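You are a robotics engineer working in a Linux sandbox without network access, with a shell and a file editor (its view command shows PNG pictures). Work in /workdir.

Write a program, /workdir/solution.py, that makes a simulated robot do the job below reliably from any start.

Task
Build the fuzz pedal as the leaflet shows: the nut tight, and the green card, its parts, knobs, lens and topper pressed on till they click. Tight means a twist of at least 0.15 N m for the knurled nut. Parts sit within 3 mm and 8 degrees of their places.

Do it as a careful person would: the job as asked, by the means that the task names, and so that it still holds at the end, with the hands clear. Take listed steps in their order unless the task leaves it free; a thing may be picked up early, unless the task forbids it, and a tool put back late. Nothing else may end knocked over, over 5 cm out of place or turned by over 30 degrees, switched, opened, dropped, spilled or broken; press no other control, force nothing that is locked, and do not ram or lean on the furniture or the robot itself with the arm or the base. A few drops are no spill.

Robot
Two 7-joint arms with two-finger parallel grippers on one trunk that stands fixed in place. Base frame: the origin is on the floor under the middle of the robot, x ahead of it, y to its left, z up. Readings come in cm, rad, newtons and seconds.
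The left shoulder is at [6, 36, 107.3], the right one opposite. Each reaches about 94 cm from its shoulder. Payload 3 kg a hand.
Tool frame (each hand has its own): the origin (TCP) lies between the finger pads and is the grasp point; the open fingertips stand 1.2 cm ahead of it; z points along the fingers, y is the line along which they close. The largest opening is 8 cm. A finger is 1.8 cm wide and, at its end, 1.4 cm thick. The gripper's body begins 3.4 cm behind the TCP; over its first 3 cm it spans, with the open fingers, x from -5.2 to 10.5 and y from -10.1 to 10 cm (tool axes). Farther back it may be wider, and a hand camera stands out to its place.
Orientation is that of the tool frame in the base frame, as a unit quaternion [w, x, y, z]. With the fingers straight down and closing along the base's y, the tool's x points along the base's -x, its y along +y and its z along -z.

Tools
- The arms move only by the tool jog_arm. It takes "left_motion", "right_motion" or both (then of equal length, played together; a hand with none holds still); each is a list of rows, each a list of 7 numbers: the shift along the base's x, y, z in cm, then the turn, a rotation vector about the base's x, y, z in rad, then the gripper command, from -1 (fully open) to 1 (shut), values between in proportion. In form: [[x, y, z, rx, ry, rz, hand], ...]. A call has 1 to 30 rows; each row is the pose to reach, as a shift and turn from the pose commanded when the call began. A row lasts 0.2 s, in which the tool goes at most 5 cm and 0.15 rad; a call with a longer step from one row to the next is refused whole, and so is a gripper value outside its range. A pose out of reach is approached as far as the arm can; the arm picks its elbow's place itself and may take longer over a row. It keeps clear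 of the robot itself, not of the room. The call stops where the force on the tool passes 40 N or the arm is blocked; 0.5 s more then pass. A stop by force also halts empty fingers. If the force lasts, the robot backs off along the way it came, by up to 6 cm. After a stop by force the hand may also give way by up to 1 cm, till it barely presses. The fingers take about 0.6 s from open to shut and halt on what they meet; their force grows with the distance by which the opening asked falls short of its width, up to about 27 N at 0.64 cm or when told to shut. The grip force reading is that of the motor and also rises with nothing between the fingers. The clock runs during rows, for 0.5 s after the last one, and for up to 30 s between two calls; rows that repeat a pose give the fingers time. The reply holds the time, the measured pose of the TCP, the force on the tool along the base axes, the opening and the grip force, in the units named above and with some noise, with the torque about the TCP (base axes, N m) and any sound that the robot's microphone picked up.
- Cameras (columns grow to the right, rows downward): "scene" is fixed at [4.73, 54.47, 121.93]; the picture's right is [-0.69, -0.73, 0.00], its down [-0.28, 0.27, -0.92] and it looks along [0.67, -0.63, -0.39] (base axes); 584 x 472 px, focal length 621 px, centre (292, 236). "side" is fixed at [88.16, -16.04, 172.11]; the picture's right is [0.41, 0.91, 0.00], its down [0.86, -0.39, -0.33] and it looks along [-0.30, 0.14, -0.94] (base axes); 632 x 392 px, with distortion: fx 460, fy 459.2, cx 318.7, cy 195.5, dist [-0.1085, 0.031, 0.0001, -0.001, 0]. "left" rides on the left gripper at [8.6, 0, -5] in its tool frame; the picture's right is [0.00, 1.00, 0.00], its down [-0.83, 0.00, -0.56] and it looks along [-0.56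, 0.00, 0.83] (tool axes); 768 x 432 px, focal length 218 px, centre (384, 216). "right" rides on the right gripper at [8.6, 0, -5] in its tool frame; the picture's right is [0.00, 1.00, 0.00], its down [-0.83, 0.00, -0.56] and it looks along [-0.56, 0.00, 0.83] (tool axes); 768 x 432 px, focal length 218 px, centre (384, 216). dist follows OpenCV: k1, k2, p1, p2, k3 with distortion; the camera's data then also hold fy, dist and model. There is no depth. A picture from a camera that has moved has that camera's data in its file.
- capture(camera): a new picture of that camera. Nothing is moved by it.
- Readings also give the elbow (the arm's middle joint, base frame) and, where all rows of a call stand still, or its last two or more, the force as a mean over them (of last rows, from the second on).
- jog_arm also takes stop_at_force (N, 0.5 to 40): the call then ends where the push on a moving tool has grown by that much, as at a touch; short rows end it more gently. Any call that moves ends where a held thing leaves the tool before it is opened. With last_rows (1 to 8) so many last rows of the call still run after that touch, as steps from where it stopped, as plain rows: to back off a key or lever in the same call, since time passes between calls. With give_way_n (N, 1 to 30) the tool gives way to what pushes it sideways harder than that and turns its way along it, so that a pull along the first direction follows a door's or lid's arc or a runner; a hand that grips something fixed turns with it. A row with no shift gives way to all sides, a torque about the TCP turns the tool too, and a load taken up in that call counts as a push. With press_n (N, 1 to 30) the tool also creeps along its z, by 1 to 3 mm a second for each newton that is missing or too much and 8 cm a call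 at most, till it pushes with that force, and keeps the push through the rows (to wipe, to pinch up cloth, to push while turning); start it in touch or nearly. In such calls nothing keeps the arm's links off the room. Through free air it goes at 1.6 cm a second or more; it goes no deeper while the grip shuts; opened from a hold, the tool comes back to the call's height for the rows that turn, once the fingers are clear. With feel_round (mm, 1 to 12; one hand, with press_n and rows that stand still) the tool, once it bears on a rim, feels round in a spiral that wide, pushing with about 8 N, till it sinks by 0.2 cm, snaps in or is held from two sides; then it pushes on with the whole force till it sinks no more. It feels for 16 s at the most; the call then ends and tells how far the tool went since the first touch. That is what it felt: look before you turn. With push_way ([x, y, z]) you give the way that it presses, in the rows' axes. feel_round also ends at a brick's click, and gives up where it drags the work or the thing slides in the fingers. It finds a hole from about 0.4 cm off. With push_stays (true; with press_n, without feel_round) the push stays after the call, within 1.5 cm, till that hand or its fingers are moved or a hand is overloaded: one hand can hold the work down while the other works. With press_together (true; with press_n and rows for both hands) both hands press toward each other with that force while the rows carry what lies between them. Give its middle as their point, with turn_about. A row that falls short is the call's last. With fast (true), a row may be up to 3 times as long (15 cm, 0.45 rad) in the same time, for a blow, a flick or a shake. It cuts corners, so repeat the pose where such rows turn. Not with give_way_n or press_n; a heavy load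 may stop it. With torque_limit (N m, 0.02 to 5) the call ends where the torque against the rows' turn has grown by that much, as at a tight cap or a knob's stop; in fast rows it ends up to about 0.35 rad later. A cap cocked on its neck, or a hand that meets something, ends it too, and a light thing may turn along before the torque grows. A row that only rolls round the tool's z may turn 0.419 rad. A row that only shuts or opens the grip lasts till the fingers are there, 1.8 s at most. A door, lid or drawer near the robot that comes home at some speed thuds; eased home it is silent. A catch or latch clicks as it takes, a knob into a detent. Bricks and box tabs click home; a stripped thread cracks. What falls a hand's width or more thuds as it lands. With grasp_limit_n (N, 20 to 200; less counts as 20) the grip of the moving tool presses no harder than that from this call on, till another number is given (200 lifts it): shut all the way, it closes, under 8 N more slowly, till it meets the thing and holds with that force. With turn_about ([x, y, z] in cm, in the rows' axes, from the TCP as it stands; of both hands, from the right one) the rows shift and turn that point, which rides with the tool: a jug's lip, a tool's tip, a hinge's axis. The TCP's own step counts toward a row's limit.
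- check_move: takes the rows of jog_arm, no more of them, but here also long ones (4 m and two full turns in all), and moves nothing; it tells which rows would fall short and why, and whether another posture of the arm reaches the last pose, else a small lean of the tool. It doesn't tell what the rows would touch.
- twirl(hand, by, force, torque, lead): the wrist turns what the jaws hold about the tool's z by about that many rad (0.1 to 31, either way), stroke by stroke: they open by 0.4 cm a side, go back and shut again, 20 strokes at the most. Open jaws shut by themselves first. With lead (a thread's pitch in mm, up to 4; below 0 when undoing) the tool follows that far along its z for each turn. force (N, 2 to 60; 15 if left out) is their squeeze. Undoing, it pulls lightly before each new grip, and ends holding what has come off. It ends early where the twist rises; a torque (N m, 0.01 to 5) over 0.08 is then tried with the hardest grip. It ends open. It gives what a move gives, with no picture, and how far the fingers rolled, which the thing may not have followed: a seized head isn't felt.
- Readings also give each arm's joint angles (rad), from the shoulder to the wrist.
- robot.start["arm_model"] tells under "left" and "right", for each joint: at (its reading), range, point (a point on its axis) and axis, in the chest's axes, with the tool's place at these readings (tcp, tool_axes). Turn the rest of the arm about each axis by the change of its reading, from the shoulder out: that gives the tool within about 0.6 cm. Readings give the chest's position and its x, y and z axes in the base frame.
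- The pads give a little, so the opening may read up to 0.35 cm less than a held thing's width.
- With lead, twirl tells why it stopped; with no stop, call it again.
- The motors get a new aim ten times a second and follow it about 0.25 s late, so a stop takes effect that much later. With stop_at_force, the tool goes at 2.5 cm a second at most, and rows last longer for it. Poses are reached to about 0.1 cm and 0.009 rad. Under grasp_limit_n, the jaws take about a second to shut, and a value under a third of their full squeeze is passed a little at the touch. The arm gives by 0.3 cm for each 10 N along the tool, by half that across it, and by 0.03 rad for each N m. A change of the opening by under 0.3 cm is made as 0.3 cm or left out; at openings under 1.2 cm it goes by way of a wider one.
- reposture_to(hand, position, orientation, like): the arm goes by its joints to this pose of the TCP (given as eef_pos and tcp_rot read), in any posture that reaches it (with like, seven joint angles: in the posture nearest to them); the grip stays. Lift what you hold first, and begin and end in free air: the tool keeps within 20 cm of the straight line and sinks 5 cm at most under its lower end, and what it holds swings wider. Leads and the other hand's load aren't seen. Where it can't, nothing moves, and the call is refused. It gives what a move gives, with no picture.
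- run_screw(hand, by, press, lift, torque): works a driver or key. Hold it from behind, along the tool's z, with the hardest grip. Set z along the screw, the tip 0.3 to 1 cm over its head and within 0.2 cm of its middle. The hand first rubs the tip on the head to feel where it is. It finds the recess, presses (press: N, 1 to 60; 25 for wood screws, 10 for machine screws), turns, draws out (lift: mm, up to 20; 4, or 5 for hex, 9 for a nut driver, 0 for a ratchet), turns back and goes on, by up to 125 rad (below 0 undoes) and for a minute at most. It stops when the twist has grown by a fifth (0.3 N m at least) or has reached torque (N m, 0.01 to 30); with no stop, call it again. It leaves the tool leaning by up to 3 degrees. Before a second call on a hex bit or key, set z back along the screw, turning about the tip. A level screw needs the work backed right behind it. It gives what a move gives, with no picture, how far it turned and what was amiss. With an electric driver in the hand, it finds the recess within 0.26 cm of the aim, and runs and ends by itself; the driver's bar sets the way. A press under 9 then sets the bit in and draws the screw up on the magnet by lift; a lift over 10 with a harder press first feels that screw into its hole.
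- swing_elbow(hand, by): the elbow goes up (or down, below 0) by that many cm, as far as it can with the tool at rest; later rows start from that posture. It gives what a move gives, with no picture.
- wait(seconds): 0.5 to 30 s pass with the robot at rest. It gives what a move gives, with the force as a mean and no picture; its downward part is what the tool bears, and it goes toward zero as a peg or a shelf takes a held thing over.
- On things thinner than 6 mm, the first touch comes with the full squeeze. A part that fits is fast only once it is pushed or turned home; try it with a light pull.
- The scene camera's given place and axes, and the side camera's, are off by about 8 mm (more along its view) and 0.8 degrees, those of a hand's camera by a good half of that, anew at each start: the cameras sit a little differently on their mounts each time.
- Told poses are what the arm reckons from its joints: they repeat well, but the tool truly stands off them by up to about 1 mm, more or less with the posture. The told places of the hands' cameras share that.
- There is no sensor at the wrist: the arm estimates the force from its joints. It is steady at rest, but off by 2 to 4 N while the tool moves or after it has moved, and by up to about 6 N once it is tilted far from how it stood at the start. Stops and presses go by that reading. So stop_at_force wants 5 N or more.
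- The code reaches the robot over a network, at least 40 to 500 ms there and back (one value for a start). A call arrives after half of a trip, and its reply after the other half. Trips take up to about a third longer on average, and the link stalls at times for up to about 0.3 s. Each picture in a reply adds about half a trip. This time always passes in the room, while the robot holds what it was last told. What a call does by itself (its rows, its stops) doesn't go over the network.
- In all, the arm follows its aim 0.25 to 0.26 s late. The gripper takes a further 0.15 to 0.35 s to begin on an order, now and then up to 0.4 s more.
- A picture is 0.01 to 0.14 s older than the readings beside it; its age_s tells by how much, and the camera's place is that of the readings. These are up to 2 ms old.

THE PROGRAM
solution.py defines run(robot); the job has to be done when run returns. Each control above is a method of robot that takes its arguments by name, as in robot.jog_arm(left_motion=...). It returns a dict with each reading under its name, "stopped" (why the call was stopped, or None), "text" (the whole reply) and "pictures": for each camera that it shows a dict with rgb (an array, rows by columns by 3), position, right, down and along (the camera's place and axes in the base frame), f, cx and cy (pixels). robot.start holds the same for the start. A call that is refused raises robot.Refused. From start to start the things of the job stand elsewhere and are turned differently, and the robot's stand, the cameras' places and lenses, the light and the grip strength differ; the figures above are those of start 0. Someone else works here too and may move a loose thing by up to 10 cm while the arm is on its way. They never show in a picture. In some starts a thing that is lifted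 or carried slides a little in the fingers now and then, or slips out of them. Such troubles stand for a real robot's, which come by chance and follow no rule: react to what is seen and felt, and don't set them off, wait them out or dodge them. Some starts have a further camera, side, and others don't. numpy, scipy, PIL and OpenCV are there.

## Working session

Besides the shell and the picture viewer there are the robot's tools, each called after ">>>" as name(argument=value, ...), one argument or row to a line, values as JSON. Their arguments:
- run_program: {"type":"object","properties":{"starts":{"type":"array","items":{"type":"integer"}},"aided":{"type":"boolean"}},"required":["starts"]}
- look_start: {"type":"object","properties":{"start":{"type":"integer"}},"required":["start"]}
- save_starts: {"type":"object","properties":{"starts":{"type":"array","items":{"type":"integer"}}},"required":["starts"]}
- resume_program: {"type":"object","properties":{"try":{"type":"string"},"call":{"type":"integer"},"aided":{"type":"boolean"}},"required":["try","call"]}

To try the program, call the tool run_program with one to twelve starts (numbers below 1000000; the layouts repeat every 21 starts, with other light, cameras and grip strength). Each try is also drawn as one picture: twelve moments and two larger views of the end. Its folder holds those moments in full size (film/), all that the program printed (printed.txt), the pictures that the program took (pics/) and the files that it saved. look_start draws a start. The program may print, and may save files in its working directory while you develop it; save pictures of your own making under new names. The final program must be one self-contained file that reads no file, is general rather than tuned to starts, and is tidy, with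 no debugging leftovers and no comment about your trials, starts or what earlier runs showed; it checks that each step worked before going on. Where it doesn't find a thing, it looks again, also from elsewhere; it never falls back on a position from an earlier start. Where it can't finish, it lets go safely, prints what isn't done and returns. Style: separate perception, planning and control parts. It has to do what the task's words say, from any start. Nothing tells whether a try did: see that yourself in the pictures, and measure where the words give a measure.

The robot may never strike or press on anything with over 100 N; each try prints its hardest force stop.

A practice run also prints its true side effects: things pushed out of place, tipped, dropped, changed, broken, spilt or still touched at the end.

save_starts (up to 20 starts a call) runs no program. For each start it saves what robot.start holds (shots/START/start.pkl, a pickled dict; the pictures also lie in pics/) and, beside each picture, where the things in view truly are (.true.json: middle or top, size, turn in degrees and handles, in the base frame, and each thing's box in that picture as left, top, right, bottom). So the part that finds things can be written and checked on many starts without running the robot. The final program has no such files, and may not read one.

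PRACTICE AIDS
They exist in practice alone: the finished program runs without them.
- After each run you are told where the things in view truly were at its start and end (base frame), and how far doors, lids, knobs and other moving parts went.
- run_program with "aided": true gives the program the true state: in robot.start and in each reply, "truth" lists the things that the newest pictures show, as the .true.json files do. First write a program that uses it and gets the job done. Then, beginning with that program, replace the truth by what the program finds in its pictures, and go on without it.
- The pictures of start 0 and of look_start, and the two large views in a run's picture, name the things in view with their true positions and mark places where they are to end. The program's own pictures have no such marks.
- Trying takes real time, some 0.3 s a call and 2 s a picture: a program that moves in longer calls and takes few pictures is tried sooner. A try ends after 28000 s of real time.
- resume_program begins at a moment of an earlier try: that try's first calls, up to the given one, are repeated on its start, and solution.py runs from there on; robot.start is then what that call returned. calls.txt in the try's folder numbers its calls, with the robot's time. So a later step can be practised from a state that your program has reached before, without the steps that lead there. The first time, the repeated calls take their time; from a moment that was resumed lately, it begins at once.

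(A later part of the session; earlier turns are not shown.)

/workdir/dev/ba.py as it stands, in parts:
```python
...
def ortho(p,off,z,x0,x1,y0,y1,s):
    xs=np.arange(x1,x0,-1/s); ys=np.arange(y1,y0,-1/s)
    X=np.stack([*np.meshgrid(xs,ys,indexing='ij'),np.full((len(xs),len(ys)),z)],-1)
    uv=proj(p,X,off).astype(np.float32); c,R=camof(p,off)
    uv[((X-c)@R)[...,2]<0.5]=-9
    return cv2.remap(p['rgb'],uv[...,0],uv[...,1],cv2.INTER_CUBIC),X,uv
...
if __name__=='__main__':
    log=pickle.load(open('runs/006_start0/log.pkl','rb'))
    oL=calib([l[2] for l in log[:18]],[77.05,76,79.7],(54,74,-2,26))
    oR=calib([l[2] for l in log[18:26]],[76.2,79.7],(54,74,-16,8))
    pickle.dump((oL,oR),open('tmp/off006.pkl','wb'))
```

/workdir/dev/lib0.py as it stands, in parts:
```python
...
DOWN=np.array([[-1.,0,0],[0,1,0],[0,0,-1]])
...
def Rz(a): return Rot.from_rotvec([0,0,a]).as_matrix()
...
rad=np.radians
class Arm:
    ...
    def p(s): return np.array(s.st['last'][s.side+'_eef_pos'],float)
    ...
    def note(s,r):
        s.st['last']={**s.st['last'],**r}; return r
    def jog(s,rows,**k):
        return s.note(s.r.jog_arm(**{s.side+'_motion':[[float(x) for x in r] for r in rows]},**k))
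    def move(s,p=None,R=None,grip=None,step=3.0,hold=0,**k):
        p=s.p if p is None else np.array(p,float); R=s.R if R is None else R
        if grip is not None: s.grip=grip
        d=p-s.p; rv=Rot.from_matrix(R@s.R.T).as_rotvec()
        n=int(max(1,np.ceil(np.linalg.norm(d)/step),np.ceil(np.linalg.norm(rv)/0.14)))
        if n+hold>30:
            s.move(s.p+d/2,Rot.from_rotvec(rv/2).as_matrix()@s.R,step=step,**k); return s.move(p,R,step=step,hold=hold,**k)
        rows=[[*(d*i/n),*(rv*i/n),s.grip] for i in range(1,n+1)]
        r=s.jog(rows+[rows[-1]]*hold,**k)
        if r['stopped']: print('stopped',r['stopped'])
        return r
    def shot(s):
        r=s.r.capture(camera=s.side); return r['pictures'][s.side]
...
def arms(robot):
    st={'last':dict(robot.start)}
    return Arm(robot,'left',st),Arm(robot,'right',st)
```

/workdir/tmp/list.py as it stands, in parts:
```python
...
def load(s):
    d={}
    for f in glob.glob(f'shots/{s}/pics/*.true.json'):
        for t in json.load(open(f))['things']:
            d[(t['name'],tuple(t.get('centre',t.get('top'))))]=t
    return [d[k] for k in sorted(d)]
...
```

View /workdir/tmp/a.png

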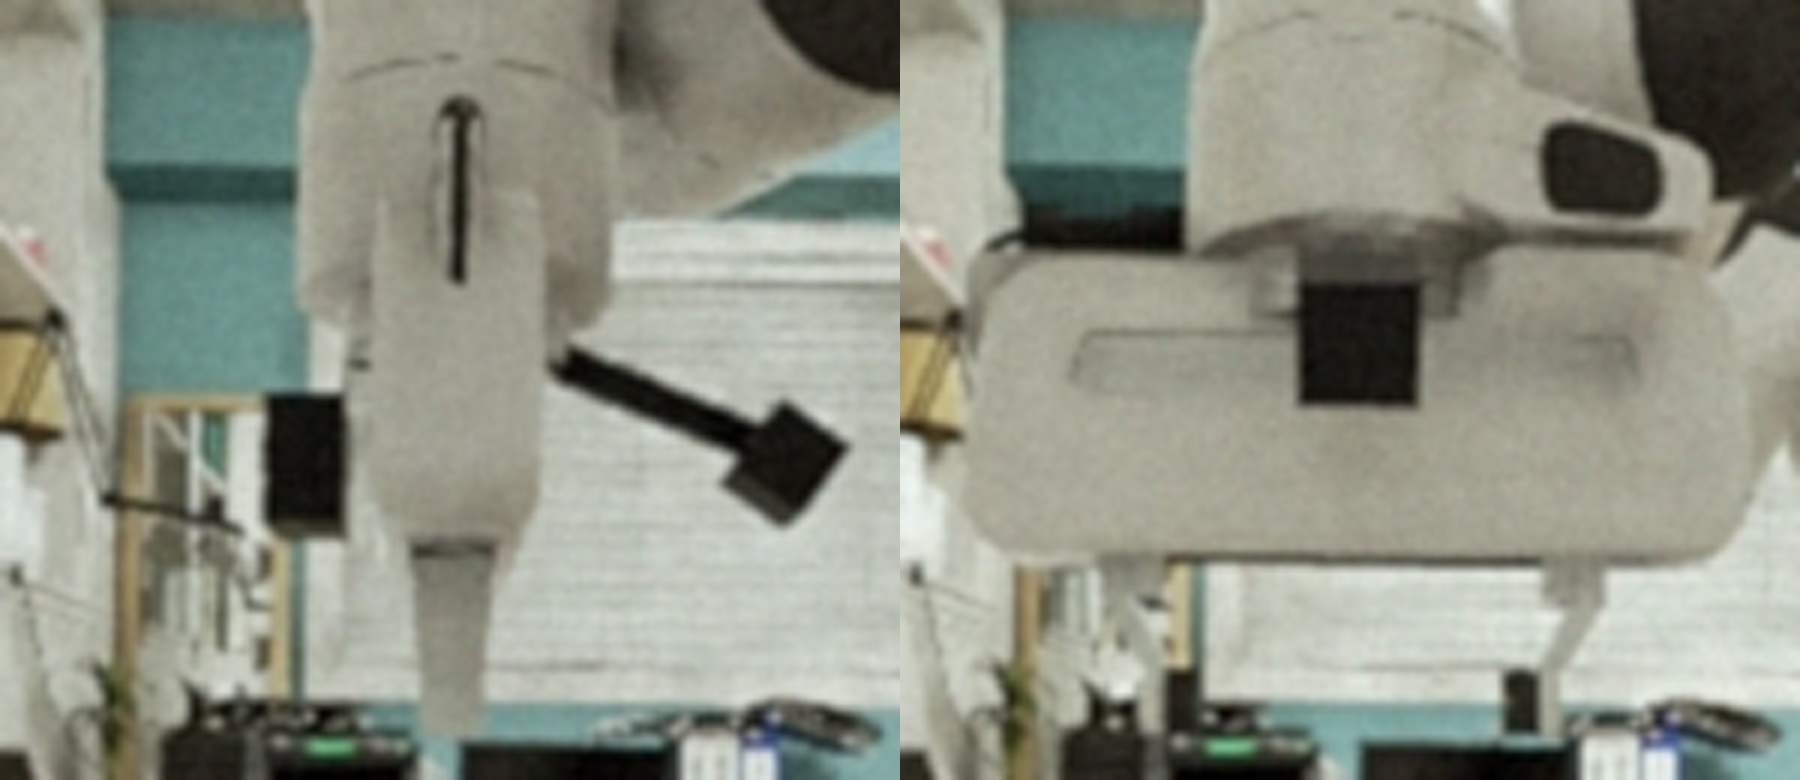

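```bash
cd /workdir; cat > tmp/o.py <<'E'
import sys; sys.path.insert(0,'dev')
from ba import *
log=pickle.load(open('runs/006_start0/log.pkl','rb')); oL,oR=pickle.load(open('tmp/off006.pkl','rb'))
def grid(im,x1,y1,s,cx,cy):
    im=im.copy()
    for x in range(-9,10):
        v=int(round((x1-(cx+x))*s)); cv2.line(im,(0,v),(12,v),(255,255,0),1); cv2.line(im,(im.shape[1]-12,v),(im.shape[1],v),(255,255,0),1); cv2.putText(im,str(x),(14,v+4),0,0.4,(255,255,0),1)
    for y in range(-9,10):
        u=int(round((y1-(cy+y))*s)); cv2.line(im,(u,0),(u,12),(255,255,0),1); cv2.putText(im,str(y),(u-4,24),0,0.4,(255,255,0),1)
    return im
S=80
out=[]
for z in (77.05,):
    O=np.array([ortho(l[2],oL,z,57.2,71.2,8.7,15.7,S)[0] for l in log[:15]])
    out.append(grid(np.median(O,0).astype(np.uint8),71.2,15.7,S,64.2,12.2))
for z in (76.2,76.6):
    O=np.array([ortho(l[2],oR,z,57.2,71.2,-8.9,-1.9,S)[0] for l in log[18:26]])
    out.append(grid((np.clip(np.median(O,0)/255*1.5,0,1)**0.6*255).astype(np.uint8),71.2,-1.9,S,64.2,-5.4))
cv2.imwrite('tmp/a.png',np.hstack(out)[:,:,::-1])
def im(i): return cv2.rotate(log[i][2]['rgb'][:,:,::-1].copy(),cv2.ROTATE_180)
ims=[cv2.resize(im(i)[100:380,204:564],None,fx=2.5,fy=2.5,interpolation=cv2.INTER_CUBIC) for i in (18,21)]
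cv2.imwrite('tmp/b.png',np.hstack(ims))
E
python3 tmp/o.py
```

```text
(no output)
```

View /workdir/tmp/a.png

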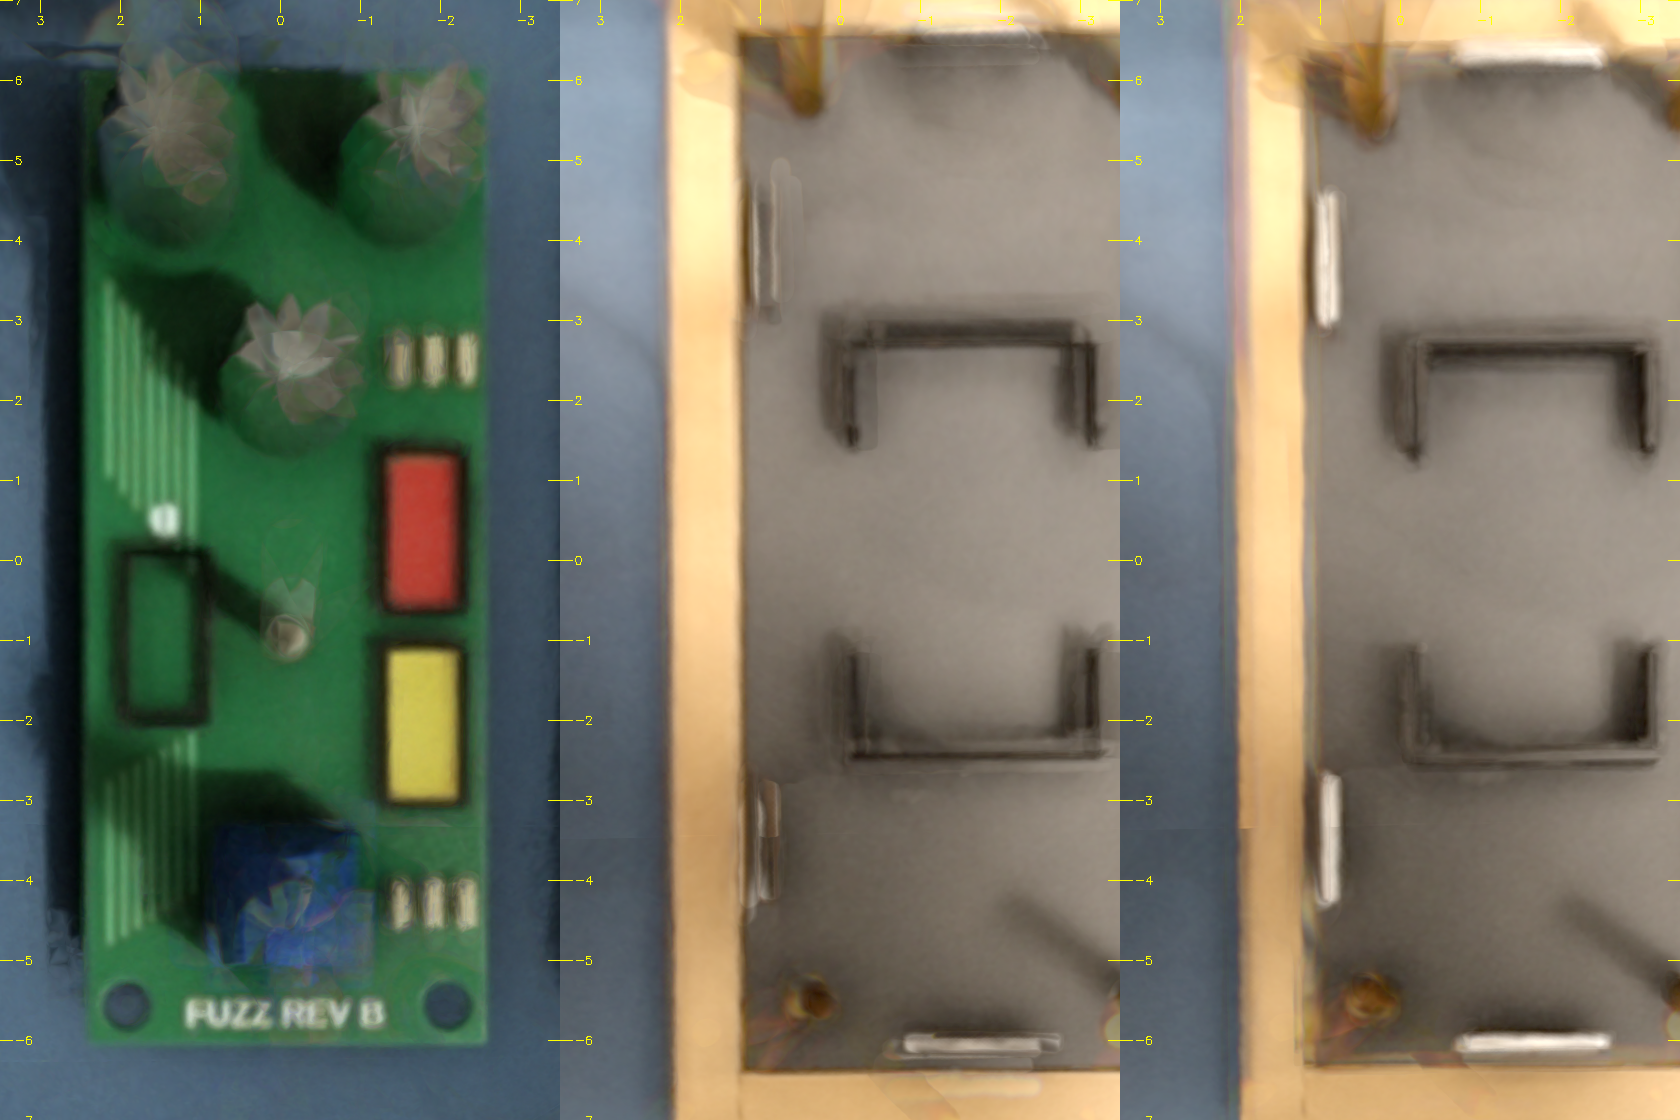

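View /workdir/tmp/b.png

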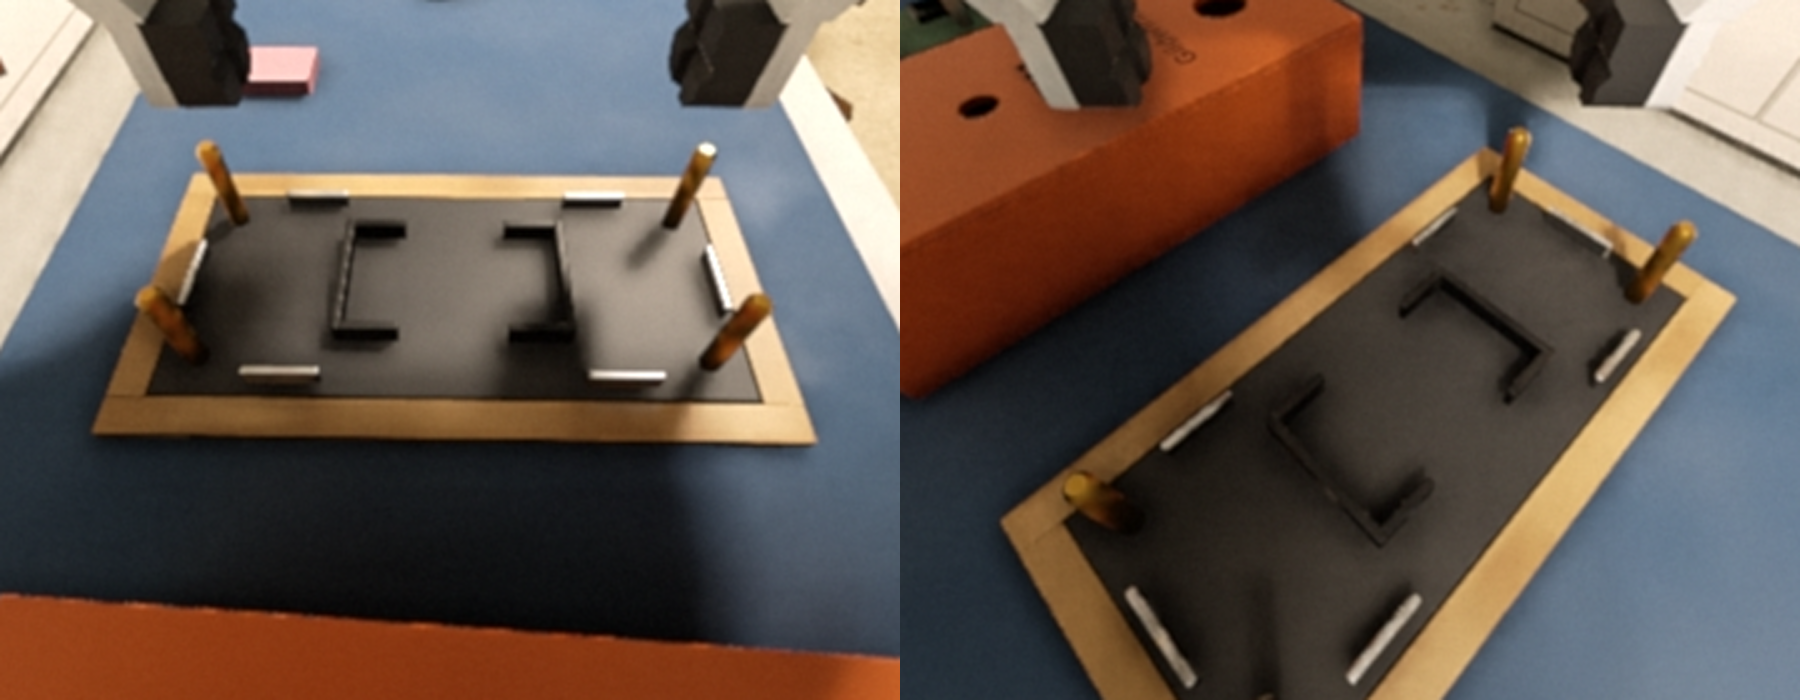

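```bash
cd /workdir
cat >> dev/lib0.py <<'E'
def brief(a,r,tag=''):
    ex=[l for l in r['text'].split('\n') if not l.startswith(('time','left_','right_','chest','left joints','right joints','truth'))]
    print(tag,'t',r['time'],'p',a.p,'F',a.F,'w',a.w,'g',r[a.side+'_gripper_force'],'|',r['stopped'],ex)
def gval(w): return float(np.clip(1-w/4,-1,1))
def settle(a,p,R,n=3,tag=''):
    for i in range(n):
        e=np.array(p)-a.p; rv=Rot.from_matrix(R@a.R.T).as_rotvec()
        if tag: print(tag,'err',e.round(2),np.degrees(rv).round(2))
        if np.abs(e).max()<0.025: break
        a.jog([[*e,*rv,a.grip]]*2)
def things(r,name): return [t for t in r['truth'] if name in t['name']]
def show(a,name):
    r=a.r.capture(camera='side')
    print('   truth',[(t['centre'],t['yaw'],t['tilt'],t['foot_top_z']) for t in things(r,name)]); return r
E
cat > solution.py <<'E'
import sys; sys.path.insert(0,'/workdir/dev')
from lib0 import *
def pick(a,p,yaw,w,zs=86):
    R=Rz(rad(yaw))@DOWN
    a.move([p[0],p[1],zs],R,grip=gval(w)); a.move(np.array(p)+[0,0,2.5],R); a.move(p,R,step=1); settle(a,p,R,tag='pick')
    a.grip=1; brief(a,a.jog([[0,0,0,0,0,0,1]]),'shut'); a.shot()
    brief(a,a.move([p[0],p[1],zs],R,step=2),'lift')
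def run(robot):
    L,Rr=arms(robot)
    Rr.move([50,-45,100])
    B=np.array([59.2,-7.0,0])
    S=[(50.4,25.0,76),(52.6,31.6,75),(56.4,28.2,75),(65.5,27.9,75)]
    for k,(s,post) in enumerate(zip(S,[(5.6,-2),(5.6,2),(-5.6,-2),(-5.6,2)])):
        pick(L,np.array(s)+[0,0,1.9],0,2.5)
        t=B+[*post,81.2]+[[0,0,0],[0.1,0,0],[0,0.15,0],[0.25,0,0]][k]
        L.move([t[0],t[1],86],DOWN); L.move(t,DOWN,step=1.5); settle(L,t,DOWN,tag='place'); L.shot()
        brief(L,L.move(t-[0,0,3.4],DOWN,step=0.3,stop_at_force=6),'down')
        if L.p[2]>79:
            brief(L,L.jog([[0,0,0,0,0,0,1]]*5,press_n=8,feel_round=4),'feel')
        L.shot()
        L.grip=gval(2.2); brief(L,L.jog([[0,0,0,0,0,0,L.grip]]),'open')
        L.move(L.p+[0,0,6],DOWN); show(L,'spacer')
    # battery
    pick(L,[72.5,18.0,76.9],78,4.5)
    t=B+[0,0,80]
    L.move([t[0],t[1],86],DOWN); L.move(t,DOWN); settle(L,t,DOWN); L.shot()
    brief(L,L.move(t-[0,0,2.4],DOWN,step=0.3,stop_at_force=6),'down')
    L.grip=gval(3.4); brief(L,L.jog([[0,0,0,0,0,0,L.grip]]),'open')
    L.move(L.p+[0,0,8],DOWN); show(L,'battery'); L.shot()
    # card
    pick(L,[59.2,12.2,77.7],0,6.5,zs=88)
    t=B+[0,0,80.4]
    L.move([t[0],t[1],88],DOWN); L.move(t,DOWN); settle(L,t,DOWN); L.shot()
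    brief(L,L.move(t-[0,0,2.2],DOWN,step=0.2,stop_at_force=6),'down'); show(L,'card')
    for f in (8,14,20):
        brief(L,L.jog([[0,0,0,0,0,0,1]]*8,press_n=f),'press%d'%f); show(L,'card')
    L.grip=gval(6.5); brief(L,L.jog([[0,0,0,0,0,0,L.grip]]),'open')
    L.move(L.p+[0,0,8],DOWN); show(L,'card'); L.shot()
E
```

```text
(no output)
```

>>> run_program(
  starts=[3],
  aided=true,
)

```text
start 3: the program ran to its end; ended at 185 s after 129 calls; force stops 2, the hardest at 43 N; side effects: none; picture: runs/007_start3/film.png
truly, at the start (base frame, cm): pedal battery middle [72.5, 18.0, 75.9], turned -12.0 degrees; board spacer middle [56.4, 28.2, 75.9], turned -35.0 degrees; board spacer middle [65.5, 27.9, 75.9], turned -61.0 degrees; board spacer middle [50.4, 25.0, 76.9], turned -99.0 degrees; board spacer middle [52.6, 31.6, 75.9], turned -110.0 degrees; pedal cover middle [59.2, 3.8, 77.8], turned -90.0 degrees; switch washer middle [65.0, -28.5, 77.0], turned -90.0 degrees; pedal circuit card middle [59.2, 12.2, 78.8], turned -90.0 degrees; chip middle [65.4, -15.5, 77.0], turned -90.0 degrees; film capacitor middle [50.1, -36.7, 76.4], turned -128.0 degrees; film capacitor middle [56.7, -38.9, 76.4], turned 38.0 degrees; knurled nut middle [59.2, -28.5, 76.4], turned -90.0 degrees; pedal knob middle [64.1, -34.7, 76.7], turned -142.0 degrees; pedal knob middle [58.4, -34.7, 76.7], turned 85.0 degrees; pedal knob middle [51.4, -31.1, 76.7], turned 24.0 degrees; lamp lens middle [68.0, -36.8, 76.5], turned -167.0 degrees
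truly, at the end (base frame, cm): pedal battery middle [72.2, 18.1, 75.9], turned -12.0 degrees; board spacer middle [53.7, -9.0, 77.2], turned -34.0 degrees; board spacer middle [53.7, -5.0, 77.2], turned -67.0 degrees; board spacer middle [64.9, -9.0, 77.2], turned -87.0 degrees; board spacer middle [64.9, -5.0, 77.2], turned -111.0 degrees; pedal cover middle [59.3, 3.6, 77.8], turned -90.0 degrees; switch washer middle [65.0, -28.5, 77.0], turned -90.0 degrees; pedal circuit card middle [59.3, -7.0, 80.2], turned -90.0 degrees; chip middle [65.4, -15.5, 77.0], turned -90.0 degrees; film capacitor middle [50.1, -36.7, 76.4], turned -127.0 degrees; film capacitor middle [56.7, -38.9, 76.4], turned 38.0 degrees; knurled nut middle [59.2, -28.5, 76.4], turned -90.0 degrees; pedal knob middle [64.1, -34.7, 76.7], turned -142.0 degrees; pedal knob middle [58.4, -34.7, 76.7], turned 85.0 degrees; pedal knob middle [51.4, -31.1, 76.7], turned 23.0 degrees; lamp lens middle [68.0, -36.8, 76.5], turned -167.0 degrees
 0.1 | stopped in row 1 (left hand): the force on the tool passed its limit at 43 N (the readings are from after the stop); the commanded pose is now the measured one ['stops so far: 2, the hardest at 43 N', 'stopped in row 1 (left hand): the force on the tool passed its limit at 43 N (the readings are from after the stop); the commanded pose is now the measured one']
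lift t 137.1 p [72.47 18.   85.95] F [ 0.8 -0.3 -0.9] w 0.0 g 17.3 | None ['stops so far: 2, the hardest at 43 N']
down t 147.2 p [59.23 -7.02 77.67] F [-0.2  0.7 -0.5] w 0.0 g 16.9 | None ['stops so far: 2, the hardest at 43 N']
open t 148.6 p [59.23 -7.03 77.65] F [-0.1 -1.5  0.2] w 3.4 g 0.0 | None ['stops so far: 2, the hardest at 43 N']
   truth [([72.2, 18.1, 75.9], -12.0, 0, [75.0, 76.7])]
pick err [-0.04 -0.09 -0.16] [0.34 0.23 0.  ]
pick err [-0.03 -0.11 -0.11] [ 0.34 -0.11 -0.34]
pick err [-0.09 -0.02 -0.07] [0.46 0.23 0.11]
shut t 160.9 p [59.04 12.03 77.43] F [-0.1  0.7  3. ] w 4.94 g 22.0 | None ['stops so far: 2, the hardest at 43 N']
lift t 163.2 p [59.21 12.19 87.94] F [ 1.6 -1.2 -0.3] w 4.94 g 21.8 | None ['stops so far: 2, the hardest at 43 N']
stopped stopped in row 8 (left hand): the force on the tool changed by as much as was asked; the commanded pose now lies on the row's line, as far along as the tool got
down t 172.8 p [59.19 -7.01 79.32] F [-0.1 -0.3  0.2] w 4.94 g 21.8 | stopped in row 8 (left hand): the force on the tool changed by as much as was asked; the commanded pose now lies on the row's line, as far along as the tool got ['stops so far: 2, the hardest at 43 N', "stopped in row 8 (left hand): the force on the tool changed by as much as was asked; the commanded pose now lies on the row's line, as far along as the tool got"]
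   truth [([59.3, -7.0, 80.7], -90.0, 1, [78.7, 82.6])]
press8 t 175.4 p [59.2  -7.01 79.29] F [-2.5  1.9  7.8] w 4.94 g 22.2 | None ['stops so far: 2, the hardest at 43 N']
   truth [([59.3, -7.0, 80.6], -90.0, 1, [78.7, 82.6])]
press14 t 178.1 p [59.22 -7.04 79.2 ] F [-4.   3.3 12.8] w 4.94 g 22.2 | None ['stops so far: 2, the hardest at 43 N']
   truth [([59.4, -7.1, 80.6], -90.0, 0, [78.7, 82.5])]
press20 t 180.8 p [59.31 -7.06 78.93] F [-6.3  4.6 18.4] w 4.94 g 22.3 | None ['stops so far: 2, the hardest at 43 N']
   truth [([59.4, -7.1, 80.6], -90.0, 0, [78.7, 82.5])]
open t 183.1 p [59.32 -7.06 78.88] F [ 0.  -1.4  1.2] w 6.53 g 0.1 | None ['stops so far: 2, the hardest at 43 N']
   truth [([59.3, -7.0, 80.2], -90.0, 0, [78.3, 82.1])]
```

```bash
cd /workdir; sed -e 's/stopped in row/ROW/g' runs/007_start3/printed.txt | cut -c1-210 | head -75
```

```text
pick err [ 0.02 -0.08 -0.04] [ 0.   -0.34  0.  ]
pick err [-0.03  0.02 -0.04] [ 0.   -0.23  0.  ]
pick err [-0.01  0.02  0.08] [0.   0.46 0.  ]
shut t 11.4 p [50.43 24.99 77.94] F [ 0.4 -0.3 -1.3] w 0.94 g 22.1 | None []
lift t 13.4 p [50.32 25.01 85.96] F [ 1.3  0.2 -2.6] w 0.94 g 22.1 | None []
place err [-0.03  0.07 -0.07] [0.   0.34 0.  ]
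place err [-0.02 -0.12  0.11] [ 0.   -0.46  0.  ]
place err [ 0.02  0.03 -0.02] [0.   0.23 0.  ]
stopped ROW 4 (left hand): the force on the tool changed by as much as was asked; the commanded pose now lies on the row's line, as far along as the tool got
down t 23.8 p [64.77 -9.04 80.57] F [1.2 1.1 0.6] w 0.94 g 21.8 | ROW 4 (left hand): the force on the tool changed by as much as was asked; the commanded pose now lies on the row's line, as far along as the too
feel t 27.9 p [64.91 -9.03 78.06] F [2.  0.2 0.4] w 0.94 g 21.8 | ROW 5 (left hand): it sank and bears again, or is held from two sides; the commanded pose is now the measured one ['the left tool went since the
open t 29.4 p [64.91 -9.03 78.07] F [ 2.2 -0.1 -0.2] w 2.25 g 0.0 | None []
   truth [([56.4, 28.2, 75.9], -35.0, 0, [75.0, 76.9]), ([65.5, 27.9, 75.9], -61.0, 0, [75.0, 76.9]), ([64.8, -9.1, 77.2], -87.0, 0, [76.3, 78.2]), ([52.6, 31.6, 75.9], -110.0, 0, [75.0, 76.9])]
pick err [ 0.03 -0.03 -0.06] [-0.11  0.   -0.11]
pick err [-0.05  0.04  0.03] [-0.11  0.    0.34]
pick err [ 0.06 -0.02  0.05] [ 0.34  0.34 -0.11]
shut t 42.5 p [52.66 31.53 76.99] F [ 0.6 -0.4  1.5] w 0.88 g 22.0 | None []
lift t 44.6 p [52.53 31.66 85.9 ] F [-0.5  0.  -0.5] w 0.88 g 22.6 | None []
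place err [-0.03  0.02  0.  ] [-0.11 -0.11 -0.23]
place err [-0.02  0.01  0.  ] [-0.11 -0.11 -0.23]
stopped ROW 4 (left hand): the force on the tool changed by as much as was asked; the commanded pose now lies on the row's line, as far along as the tool got
down t 52.5 p [64.95 -5.02 80.67] F [-0.7 -1.2  0.5] w 0.88 g 21.9 | ROW 4 (left hand): the force on the tool changed by as much as was asked; the commanded pose now lies on the row's line, as far along as the 
feel t 59.2 p [64.81 -4.9  78.3 ] F [ 1.1  0.6 -0.4] w 0.88 g 21.7 | ROW 5 (left hand): it sank and bears again, or is held from two sides; the commanded pose is now the measured one ['the left tool went since 
open t 61.0 p [64.8  -4.9  78.29] F [ 0.2  1.1 -0.8] w 2.18 g 0.1 | None []
   truth [([56.4, 28.2, 75.9], -35.0, 0, [75.0, 76.9]), ([65.5, 27.9, 75.9], -61.0, 0, [75.0, 76.9]), ([64.8, -9.0, 77.2], -87.0, 0, [76.3, 78.2]), ([64.7, -5.0, 77.2], -111.0, 0, [76.3, 78.2])]
pick err [-0.03  0.05 -0.37] [ 0.23 -0.11  0.34]
pick err [-0.02  0.05 -0.36] [0.23 0.23 0.11]
pick err [-0.02  0.03 -0.34] [0.46 0.11 0.11]
shut t 73.2 p [56.44 27.41 77.23] F [ -9.  -12.9  31.7] w 0.92 g 21.3 | None []
lift t 75.3 p [56.28 29.09 84.53] F [-1.  -0.8 -1.9] w 0.9 g 21.9 | None []
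place err [ 0.   -0.04  0.07] [0.23 0.   0.23]
place err [ 0.05 -0.02  0.06] [-0.34 -0.11 -0.23]
place err [ 0.    0.05 -0.1 ] [ 0.11  0.34 -0.23]
stopped ROW 12 (left hand): the force on the tool changed by as much as was asked; the commanded pose now lies on the row's line, as far along as the tool got
down t 87.1 p [53.65 -8.86 78.54] F [-0.1  0.4 -0.5] w 0.9 g 22.4 | ROW 12 (left hand): the force on the tool changed by as much as was asked; the commanded pose now lies on the row's line, as far along as the 
open t 88.7 p [53.64 -8.85 78.53] F [-0.3  1.  -0.6] w 2.21 g 0.0 | None []
   truth [([53.6, -8.9, 77.2], -33.0, 0, [76.3, 78.2]), ([65.5, 27.9, 75.9], -61.0, 0, [75.0, 76.9]), ([64.8, -9.0, 77.2], -87.0, 0, [76.3, 78.2]), ([64.7, -4.9, 77.2], -111.0, 0, [76.3, 78.2])]
pick err [ 0.    0.04 -0.37] [0.   0.   0.57]
pick err [ 0.    0.03 -0.35] [0.46 0.   0.34]
pick err [ 0.01  0.02 -0.34] [ 0.57  0.23 -0.23]
shut t 101.0 p [65.55 27.04 77.26] F [-13.9 -13.7  28.5] w 0.88 g 21.6 | None []
lift t 103.0 p [65.43 28.87 84.62] F [ 0.2  1.2 -1.7] w 0.88 g 21.8 | None []
place err [-0.02  0.05 -0.05] [-0.11  0.23  0.23]
place err [-0.02  0.    0.05] [ 0.34 -0.23 -0.34]
place err [ 0.03 -0.04 -0.08] [-0.23 -0.23  0.  ]
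stopped ROW 2 (left hand): the force on the tool changed by as much as was asked; the commanded pose now lies on the row's line, as far along as the tool got
down t 112.7 p [53.9  -5.05 81.03] F [ 1.   0.  -0.1] w 0.88 g 21.9 | ROW 2 (left hand): the force on the tool changed by as much as was asked; the commanded pose now lies on the row's line, as far along as the
feel t 121.6 p [53.68 -4.85 78.53] F [-0.8 -1.5  2.3] w 0.88 g 21.8 | ROW 5 (left hand): it sank and bears again, or is held from two sides; the commanded pose is now the measured one ['the left tool went since
open t 123.3 p [53.68 -4.85 78.52] F [-0.9 -1.2  1.2] w 2.18 g 0.0 | None []
   truth [([53.6, -8.9, 77.2], -34.0, 0, [76.3, 78.2]), ([53.6, -4.9, 77.2], -67.0, 0, [76.3, 78.2]), ([64.8, -9.0, 77.2], -87.0, 0, [76.3, 78.2]), ([64.8, -5.0, 77.2], -111.0, 0, [76.3, 78.2])]
stopped ROW 3 (left hand): the force on the tool passed its limit at 40 N (the readings are from after the stop); the commanded pose is now the measured one
pick err [ 0.11 -0.05 -0.37] [-0.07  0.09  0.18]
pick err [-0.04  0.01 -0.37] [-0.02 -0.16  0.34]
pick err [-0.07  0.   -0.35] [ 0.02 -0.57 -0.07]
shut t 134.8 p [72.25 18.08 77.26] F [0.8 0.  6.4] w 3.74 g 0.1 | ROW 1 (left hand): the force on the tool passed its limit at 43 N (the readings are from after the stop); the commanded pose is now the measured
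lift t 137.1 p [72.47 18.   85.95] F [ 0.8 -0.3 -0.9] w 0.0 g 17.3 | None ['stops so far: 2, the hardest at 43 N']
down t 147.2 p [59.23 -7.02 77.67] F [-0.2  0.7 -0.5] w 0.0 g 16.9 | None ['stops so far: 2, the hardest at 43 N']
open t 148.6 p [59.23 -7.03 77.65] F [-0.1 -1.5  0.2] w 3.4 g 0.0 | None ['stops so far: 2, the hardest at 43 N']
   truth [([72.2, 18.1, 75.9], -12.0, 0, [75.0, 76.7])]
pick err [-0.04 -0.09 -0.16] [0.34 0.23 0.  ]
pick err [-0.03 -0.11 -0.11] [ 0.34 -0.11 -0.34]
pick err [-0.09 -0.02 -0.07] [0.46 0.23 0.11]
shut t 160.9 p [59.04 12.03 77.43] F [-0.1  0.7  3. ] w 4.94 g 22.0 | None ['stops so far: 2, the hardest at 43 N']
lift t 163.2 p [59.21 12.19 87.94] F [ 1.6 -1.2 -0.3] w 4.94 g 21.8 | None ['stops so far: 2, the hardest at 43 N']
stopped ROW 8 (left hand): the force on the tool changed by as much as was asked; the commanded pose now lies on the row's line, as far along as the tool got
down t 172.8 p [59.19 -7.01 79.32] F [-0.1 -0.3  0.2] w 4.94 g 21.8 | ROW 8 (left hand): the force on the tool changed by as much as was asked; the commanded pose now lies on the row's line, as far along as the
   truth [([59.3, -7.0, 80.7], -90.0, 1, [78.7, 82.6])]
press8 t 175.4 p [59.2  -7.01 79.29] F [-2.5  1.9  7.8] w 4.94 g 22.2 | None ['stops so far: 2, the hardest at 43 N']
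   truth [([59.3, -7.0, 80.6], -90.0, 1, [78.7, 82.6])]
press14 t 178.1 p [59.22 -7.04 79.2 ] F [-4.   3.3 12.8] w 4.94 g 22.2 | None ['stops so far: 2, the hardest at 43 N']
   truth [([59.4, -7.1, 80.6], -90.0, 0, [78.7, 82.5])]
press20 t 180.8 p [59.31 -7.06 78.93] F [-6.3  4.6 18.4] w 4.94 g 22.3 | None ['stops so far: 2, the hardest at 43 N']
   truth [([59.4, -7.1, 80.6], -90.0, 0, [78.7, 82.5])]
open t 183.1 p [59.32 -7.06 78.88] F [ 0.  -1.4  1.2] w 6.53 g 0.1 | None ['stops so far: 2, the hardest at 43 N']
   truth [([59.3, -7.0, 80.2], -90.0, 0, [78.3, 82.1])]
```

View /workdir/runs/007_start3/film.png

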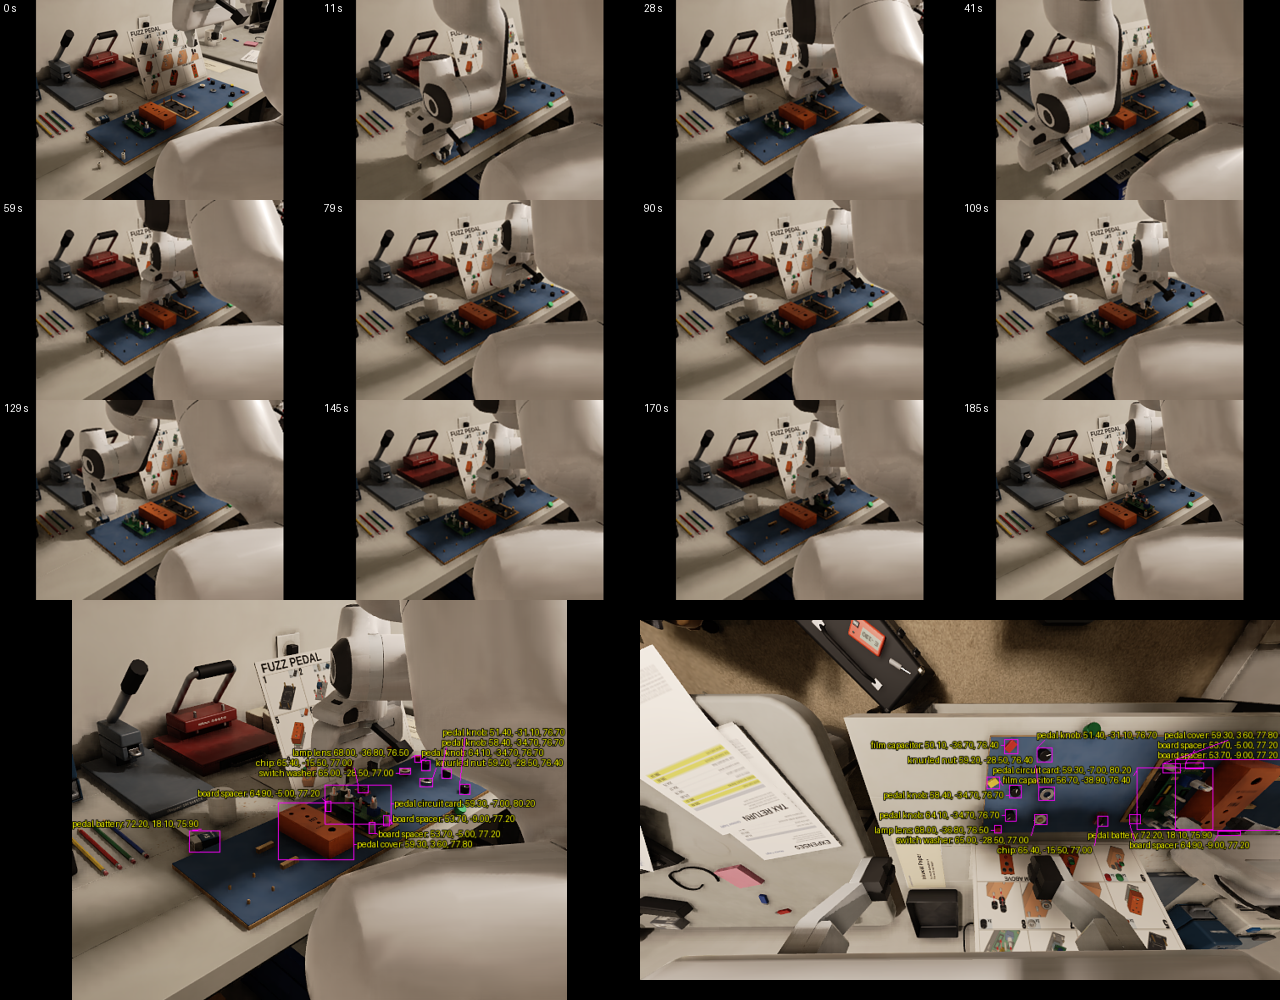

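```bash
cd /workdir
python3 - <<'E'
s=open('/workdir/dev/lib0.py').read()
s=s.replace("""    print(tag,'t',r['time'],'p',a.p,'F',a.F,'w',a.w,'g',r[a.side+'_gripper_force'],'|',r['stopped'],ex)""","""    ex=[e[:170] for e in ex if not e.startswith('stops so far')]
    print(tag,'t',r['time'],'p',a.p,'F',a.F,'w',a.w,'g',r[a.side+'_gripper_force'],'|',ex,[k for k in r if 'sound' in k or 'hear' in k])""")
s=s.replace("        if r['stopped']: print('stopped',r['stopped'])\n","")
open('/workdir/dev/lib0.py','w').write(s)
E
cat > solution.py <<'E'
import sys; sys.path.insert(0,'/workdir/dev')
from lib0 import *
def run(robot):
    L,Rr=arms(robot); L.grip=gval(2.0)
    B=np.array([59.2,-7.0,0])
    L.move(B+[-1,0,82],DOWN,hold=3)
    brief(L,L.move(B+[-1,0,79.3],DOWN,step=0.3,stop_at_force=6),'down')
    for f in (8,12,16,20,25,30):
        r=L.jog([[0,0,0,0,0,0,L.grip]]*6,press_n=f); brief(L,r,'press%d'%f)
        if 'click' in r['text']: print(r['text'][-300:],list(r)); break
    L.move(L.p+[0,0,8],DOWN); show(L,'card'); L.shot()
    L.move([55,15,88],DOWN,hold=3); L.note(robot.wait(seconds=2)); c=L.p.copy(); print(c)
    rng=np.random.default_rng(0)
    for amp,n in ((8,4),(8,4),(8,4),(2,2),(2,2),(2,2),(.5,2),(.5,2),(.1,1),(.1,1),(.1,1),(.05,1),(.05,1),(.05,1)):
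        d=rng.normal(size=3); d*=amp/np.linalg.norm(d); d[2]*=0.4; c+=d
        L.jog([[*(d*(i+1)/n),0,0,0,L.grip] for i in range(n)]); e=[(L.p-c).round(2)]
        for w in (0.5,0.5,2):
            L.note(robot.wait(seconds=w)); e.append((L.p-c).round(2))
        print(d.round(2),'err',*e,np.degrees(Rot.from_matrix(L.R@DOWN.T).as_rotvec()).round(1),L.F)
E
```

```text
(no output)
```

>>> resume_program(
  try="runs/007_start3",
  call=129,
  aided=true,
)

```text
start 3: the program ran to its end; ended at 298 s after 69 calls; force stops 2, the hardest at 43 N; side effects: none; picture: runs/008_start3/film.png
truly, at the start (base frame, cm): pedal battery middle [72.5, 18.0, 75.9], turned -12.0 degrees; board spacer middle [56.4, 28.2, 75.9], turned -35.0 degrees; board spacer middle [65.5, 27.9, 75.9], turned -61.0 degrees; board spacer middle [50.4, 25.0, 76.9], turned -99.0 degrees; board spacer middle [52.6, 31.6, 75.9], turned -110.0 degrees; pedal cover middle [59.2, 3.8, 77.8], turned -90.0 degrees; switch washer middle [65.0, -28.5, 77.0], turned -90.0 degrees; pedal circuit card middle [59.2, 12.2, 78.8], turned -90.0 degrees; chip middle [65.4, -15.5, 77.0], turned -90.0 degrees; film capacitor middle [50.1, -36.7, 76.4], turned -128.0 degrees; film capacitor middle [56.7, -38.9, 76.4], turned 38.0 degrees; knurled nut middle [59.2, -28.5, 76.4], turned -90.0 degrees; pedal knob middle [64.1, -34.7, 76.7], turned -142.0 degrees; pedal knob middle [58.4, -34.7, 76.7], turned 85.0 degrees; pedal knob middle [51.4, -31.1, 76.7], turned 24.0 degrees; lamp lens middle [68.0, -36.8, 76.5], turned -167.0 degrees
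truly, at the end (base frame, cm): pedal battery middle [72.2, 18.1, 75.9], turned -12.0 degrees; board spacer middle [53.7, -9.0, 77.2], turned -34.0 degrees; board spacer middle [53.7, -5.0, 77.2], turned -67.0 degrees; board spacer middle [64.9, -9.1, 77.2], turned -87.0 degrees; board spacer middle [64.9, -5.0, 77.2], turned -111.0 degrees; pedal cover middle [59.3, 3.6, 77.8], turned -90.0 degrees; switch washer middle [65.1, -28.5, 77.0], turned -90.0 degrees; pedal circuit card middle [59.3, -7.1, 80.1], turned -90.0 degrees; chip middle [65.5, -15.5, 77.0], turned -90.0 degrees; film capacitor middle [50.1, -36.7, 76.4], turned -127.0 degrees; film capacitor middle [56.8, -38.9, 76.4], turned 38.0 degrees; knurled nut middle [59.3, -28.5, 76.4], turned -90.0 degrees; pedal knob middle [64.1, -34.7, 76.7], turned -142.0 degrees; pedal knob middle [58.4, -34.7, 76.7], turned 85.0 degrees; pedal knob middle [51.4, -31.1, 76.7], turned 23.0 degrees; lamp lens middle [68.0, -36.8, 76.5], turned -167.0 degrees
g as the tool got"] []
press8 t 191.4 p [58.25 -7.   80.04] F [0.3 3.6 8. ] w 1.95 g 0.0 | [] []
press12 t 193.4 p [58.26 -7.   80.03] F [-1.   4.7 11.6] w 1.95 g 0.1 | [] []
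press16 t 195.3 p [58.24 -7.   79.95] F [-6.5  5.3 17.1] w 2.02 g 0.7 | ['heard: snap'] ['heard']
press20 t 197.2 p [58.24 -7.   79.94] F [-7.4  6.1 19.3] w 1.99 g 0.8 | [] []
press25 t 199.2 p [58.25 -7.01 79.94] F [-9.5  7.9 25. ] w 1.99 g 1.1 | [] []
press30 t 201.1 p [58.25 -7.13 79.92] F [-10.5   8.   29.8] w 1.74 g 0.2 | [] []
   truth [([59.3, -7.1, 80.1], -90.0, 0, [78.2, 82.0])]
[55.   15.   88.06]
[ 1.51 -1.59  3.08] err [ 0.02 -0.   -0.05] [ 0.02  0.02 -0.06] [ 0.03  0.02 -0.06] [ 0.03  0.02 -0.06] [ 0.   0.1 -0.5] [-0.7 -0.1 -0.6]
[ 1.28 -6.55  1.77] err [-0.02 -0.01 -0.02] [-0.    0.    0.01] [-0.  0. -0.] [-0.  0. -0.] [ 0.   0.2 -0.5] [-0.2 -0.6  0.2]
[ 5.93  4.31 -1.28] err [ 0.02  0.04 -0.05] [-0.    0.01 -0.03] [-0.    0.01 -0.03] [-0.    0.01 -0.03] [ 0.   0.1 -0.5] [ 0.  -1.1  0.3]
[-1.79 -0.88  0.02] err [-0.05  0.01  0.01] [-0.02  0.02 -0.01] [-0.02  0.02  0.  ] [-0.02  0.02  0.  ] [ 0.   0.1 -0.5] [ 0.4 -0.2  0.2]
[-1.76 -0.17 -0.38] err [0.06 0.03 0.01] [ 0.05  0.02 -0.  ] [ 0.05  0.02 -0.  ] [ 0.05  0.02 -0.  ] [ 0.   0.1 -0.5] [ 0.5 -1.  -0.1]
[-1.52 -1.13 -0.26] err [-0.01  0.02  0.01] [-0.01  0.02  0.  ] [-0.01  0.02  0.  ] [-0.01  0.02  0.  ] [ 0.   0.1 -0.5] [ 0.1  0.4 -0.2]
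[ 0.18  0.46 -0.02] err [-0.04 -0.03  0.02] [-0.04 -0.04  0.02] [-0.04 -0.04  0.02] [-0.04 -0.04  0.02] [ 0.   0.1 -0.5] [ 0.7  0.6 -0.9]
[ 0.44 -0.21  0.05] err [ 0.01  0.02 -0.03] [ 0.02  0.01 -0.02] [ 0.01  0.01 -0.02] [ 0.01  0.01 -0.02] [ 0.   0.2 -0.5] [ 1.  -0.8 -1.1]
[ 0.08  0.01 -0.03] err [-0.05  0.    0.  ] [-0.05  0.    0.  ] [-0.06  0.    0.  ] [-0.05  0.    0.  ] [ 0.   0.1 -0.5] [ 1.  -0.7 -1. ]
[-0.09 -0.04  0.01] err [ 0.02  0.05 -0.  ] [ 0.02  0.05 -0.  ] [ 0.02  0.05 -0.  ] [ 0.02  0.05 -0.  ] [ 0.   0.2 -0.5] [ 0.9 -0.8 -1.1]
[-0.1  -0.02 -0.01] err [ 0.02 -0.03  0.  ] [ 0.02 -0.03  0.  ] [ 0.02 -0.03  0.  ] [ 0.02 -0.03  0.  ] [ 0.   0.1 -0.5] [ 1.4 -0.1 -1. ]
[0.04 0.02 0.01] err [-0.02 -0.05 -0.01] [-0.02 -0.05 -0.01] [-0.02 -0.05 -0.01] [-0.02 -0.05 -0.01] [ 0.   0.2 -0.5] [ 1.4 -0.2 -1. ]
[-0.03 -0.01  0.02] err [ 0.01 -0.04 -0.02] [ 0.01 -0.04 -0.02] [ 0.01 -0.04 -0.02] [ 0.01 -0.04 -0.02] [ 0.   0.1 -0.5] [ 1.4 -0.1 -1.1]
[ 0.03 -0.03  0.01] err [-0.02 -0.02 -0.04] [-0.02 -0.02 -0.04] [-0.02 -0.02 -0.04] [-0.02 -0.02 -0.04] [ 0.   0.1 -0.5] [ 1.5 -0.2 -1. ]
```

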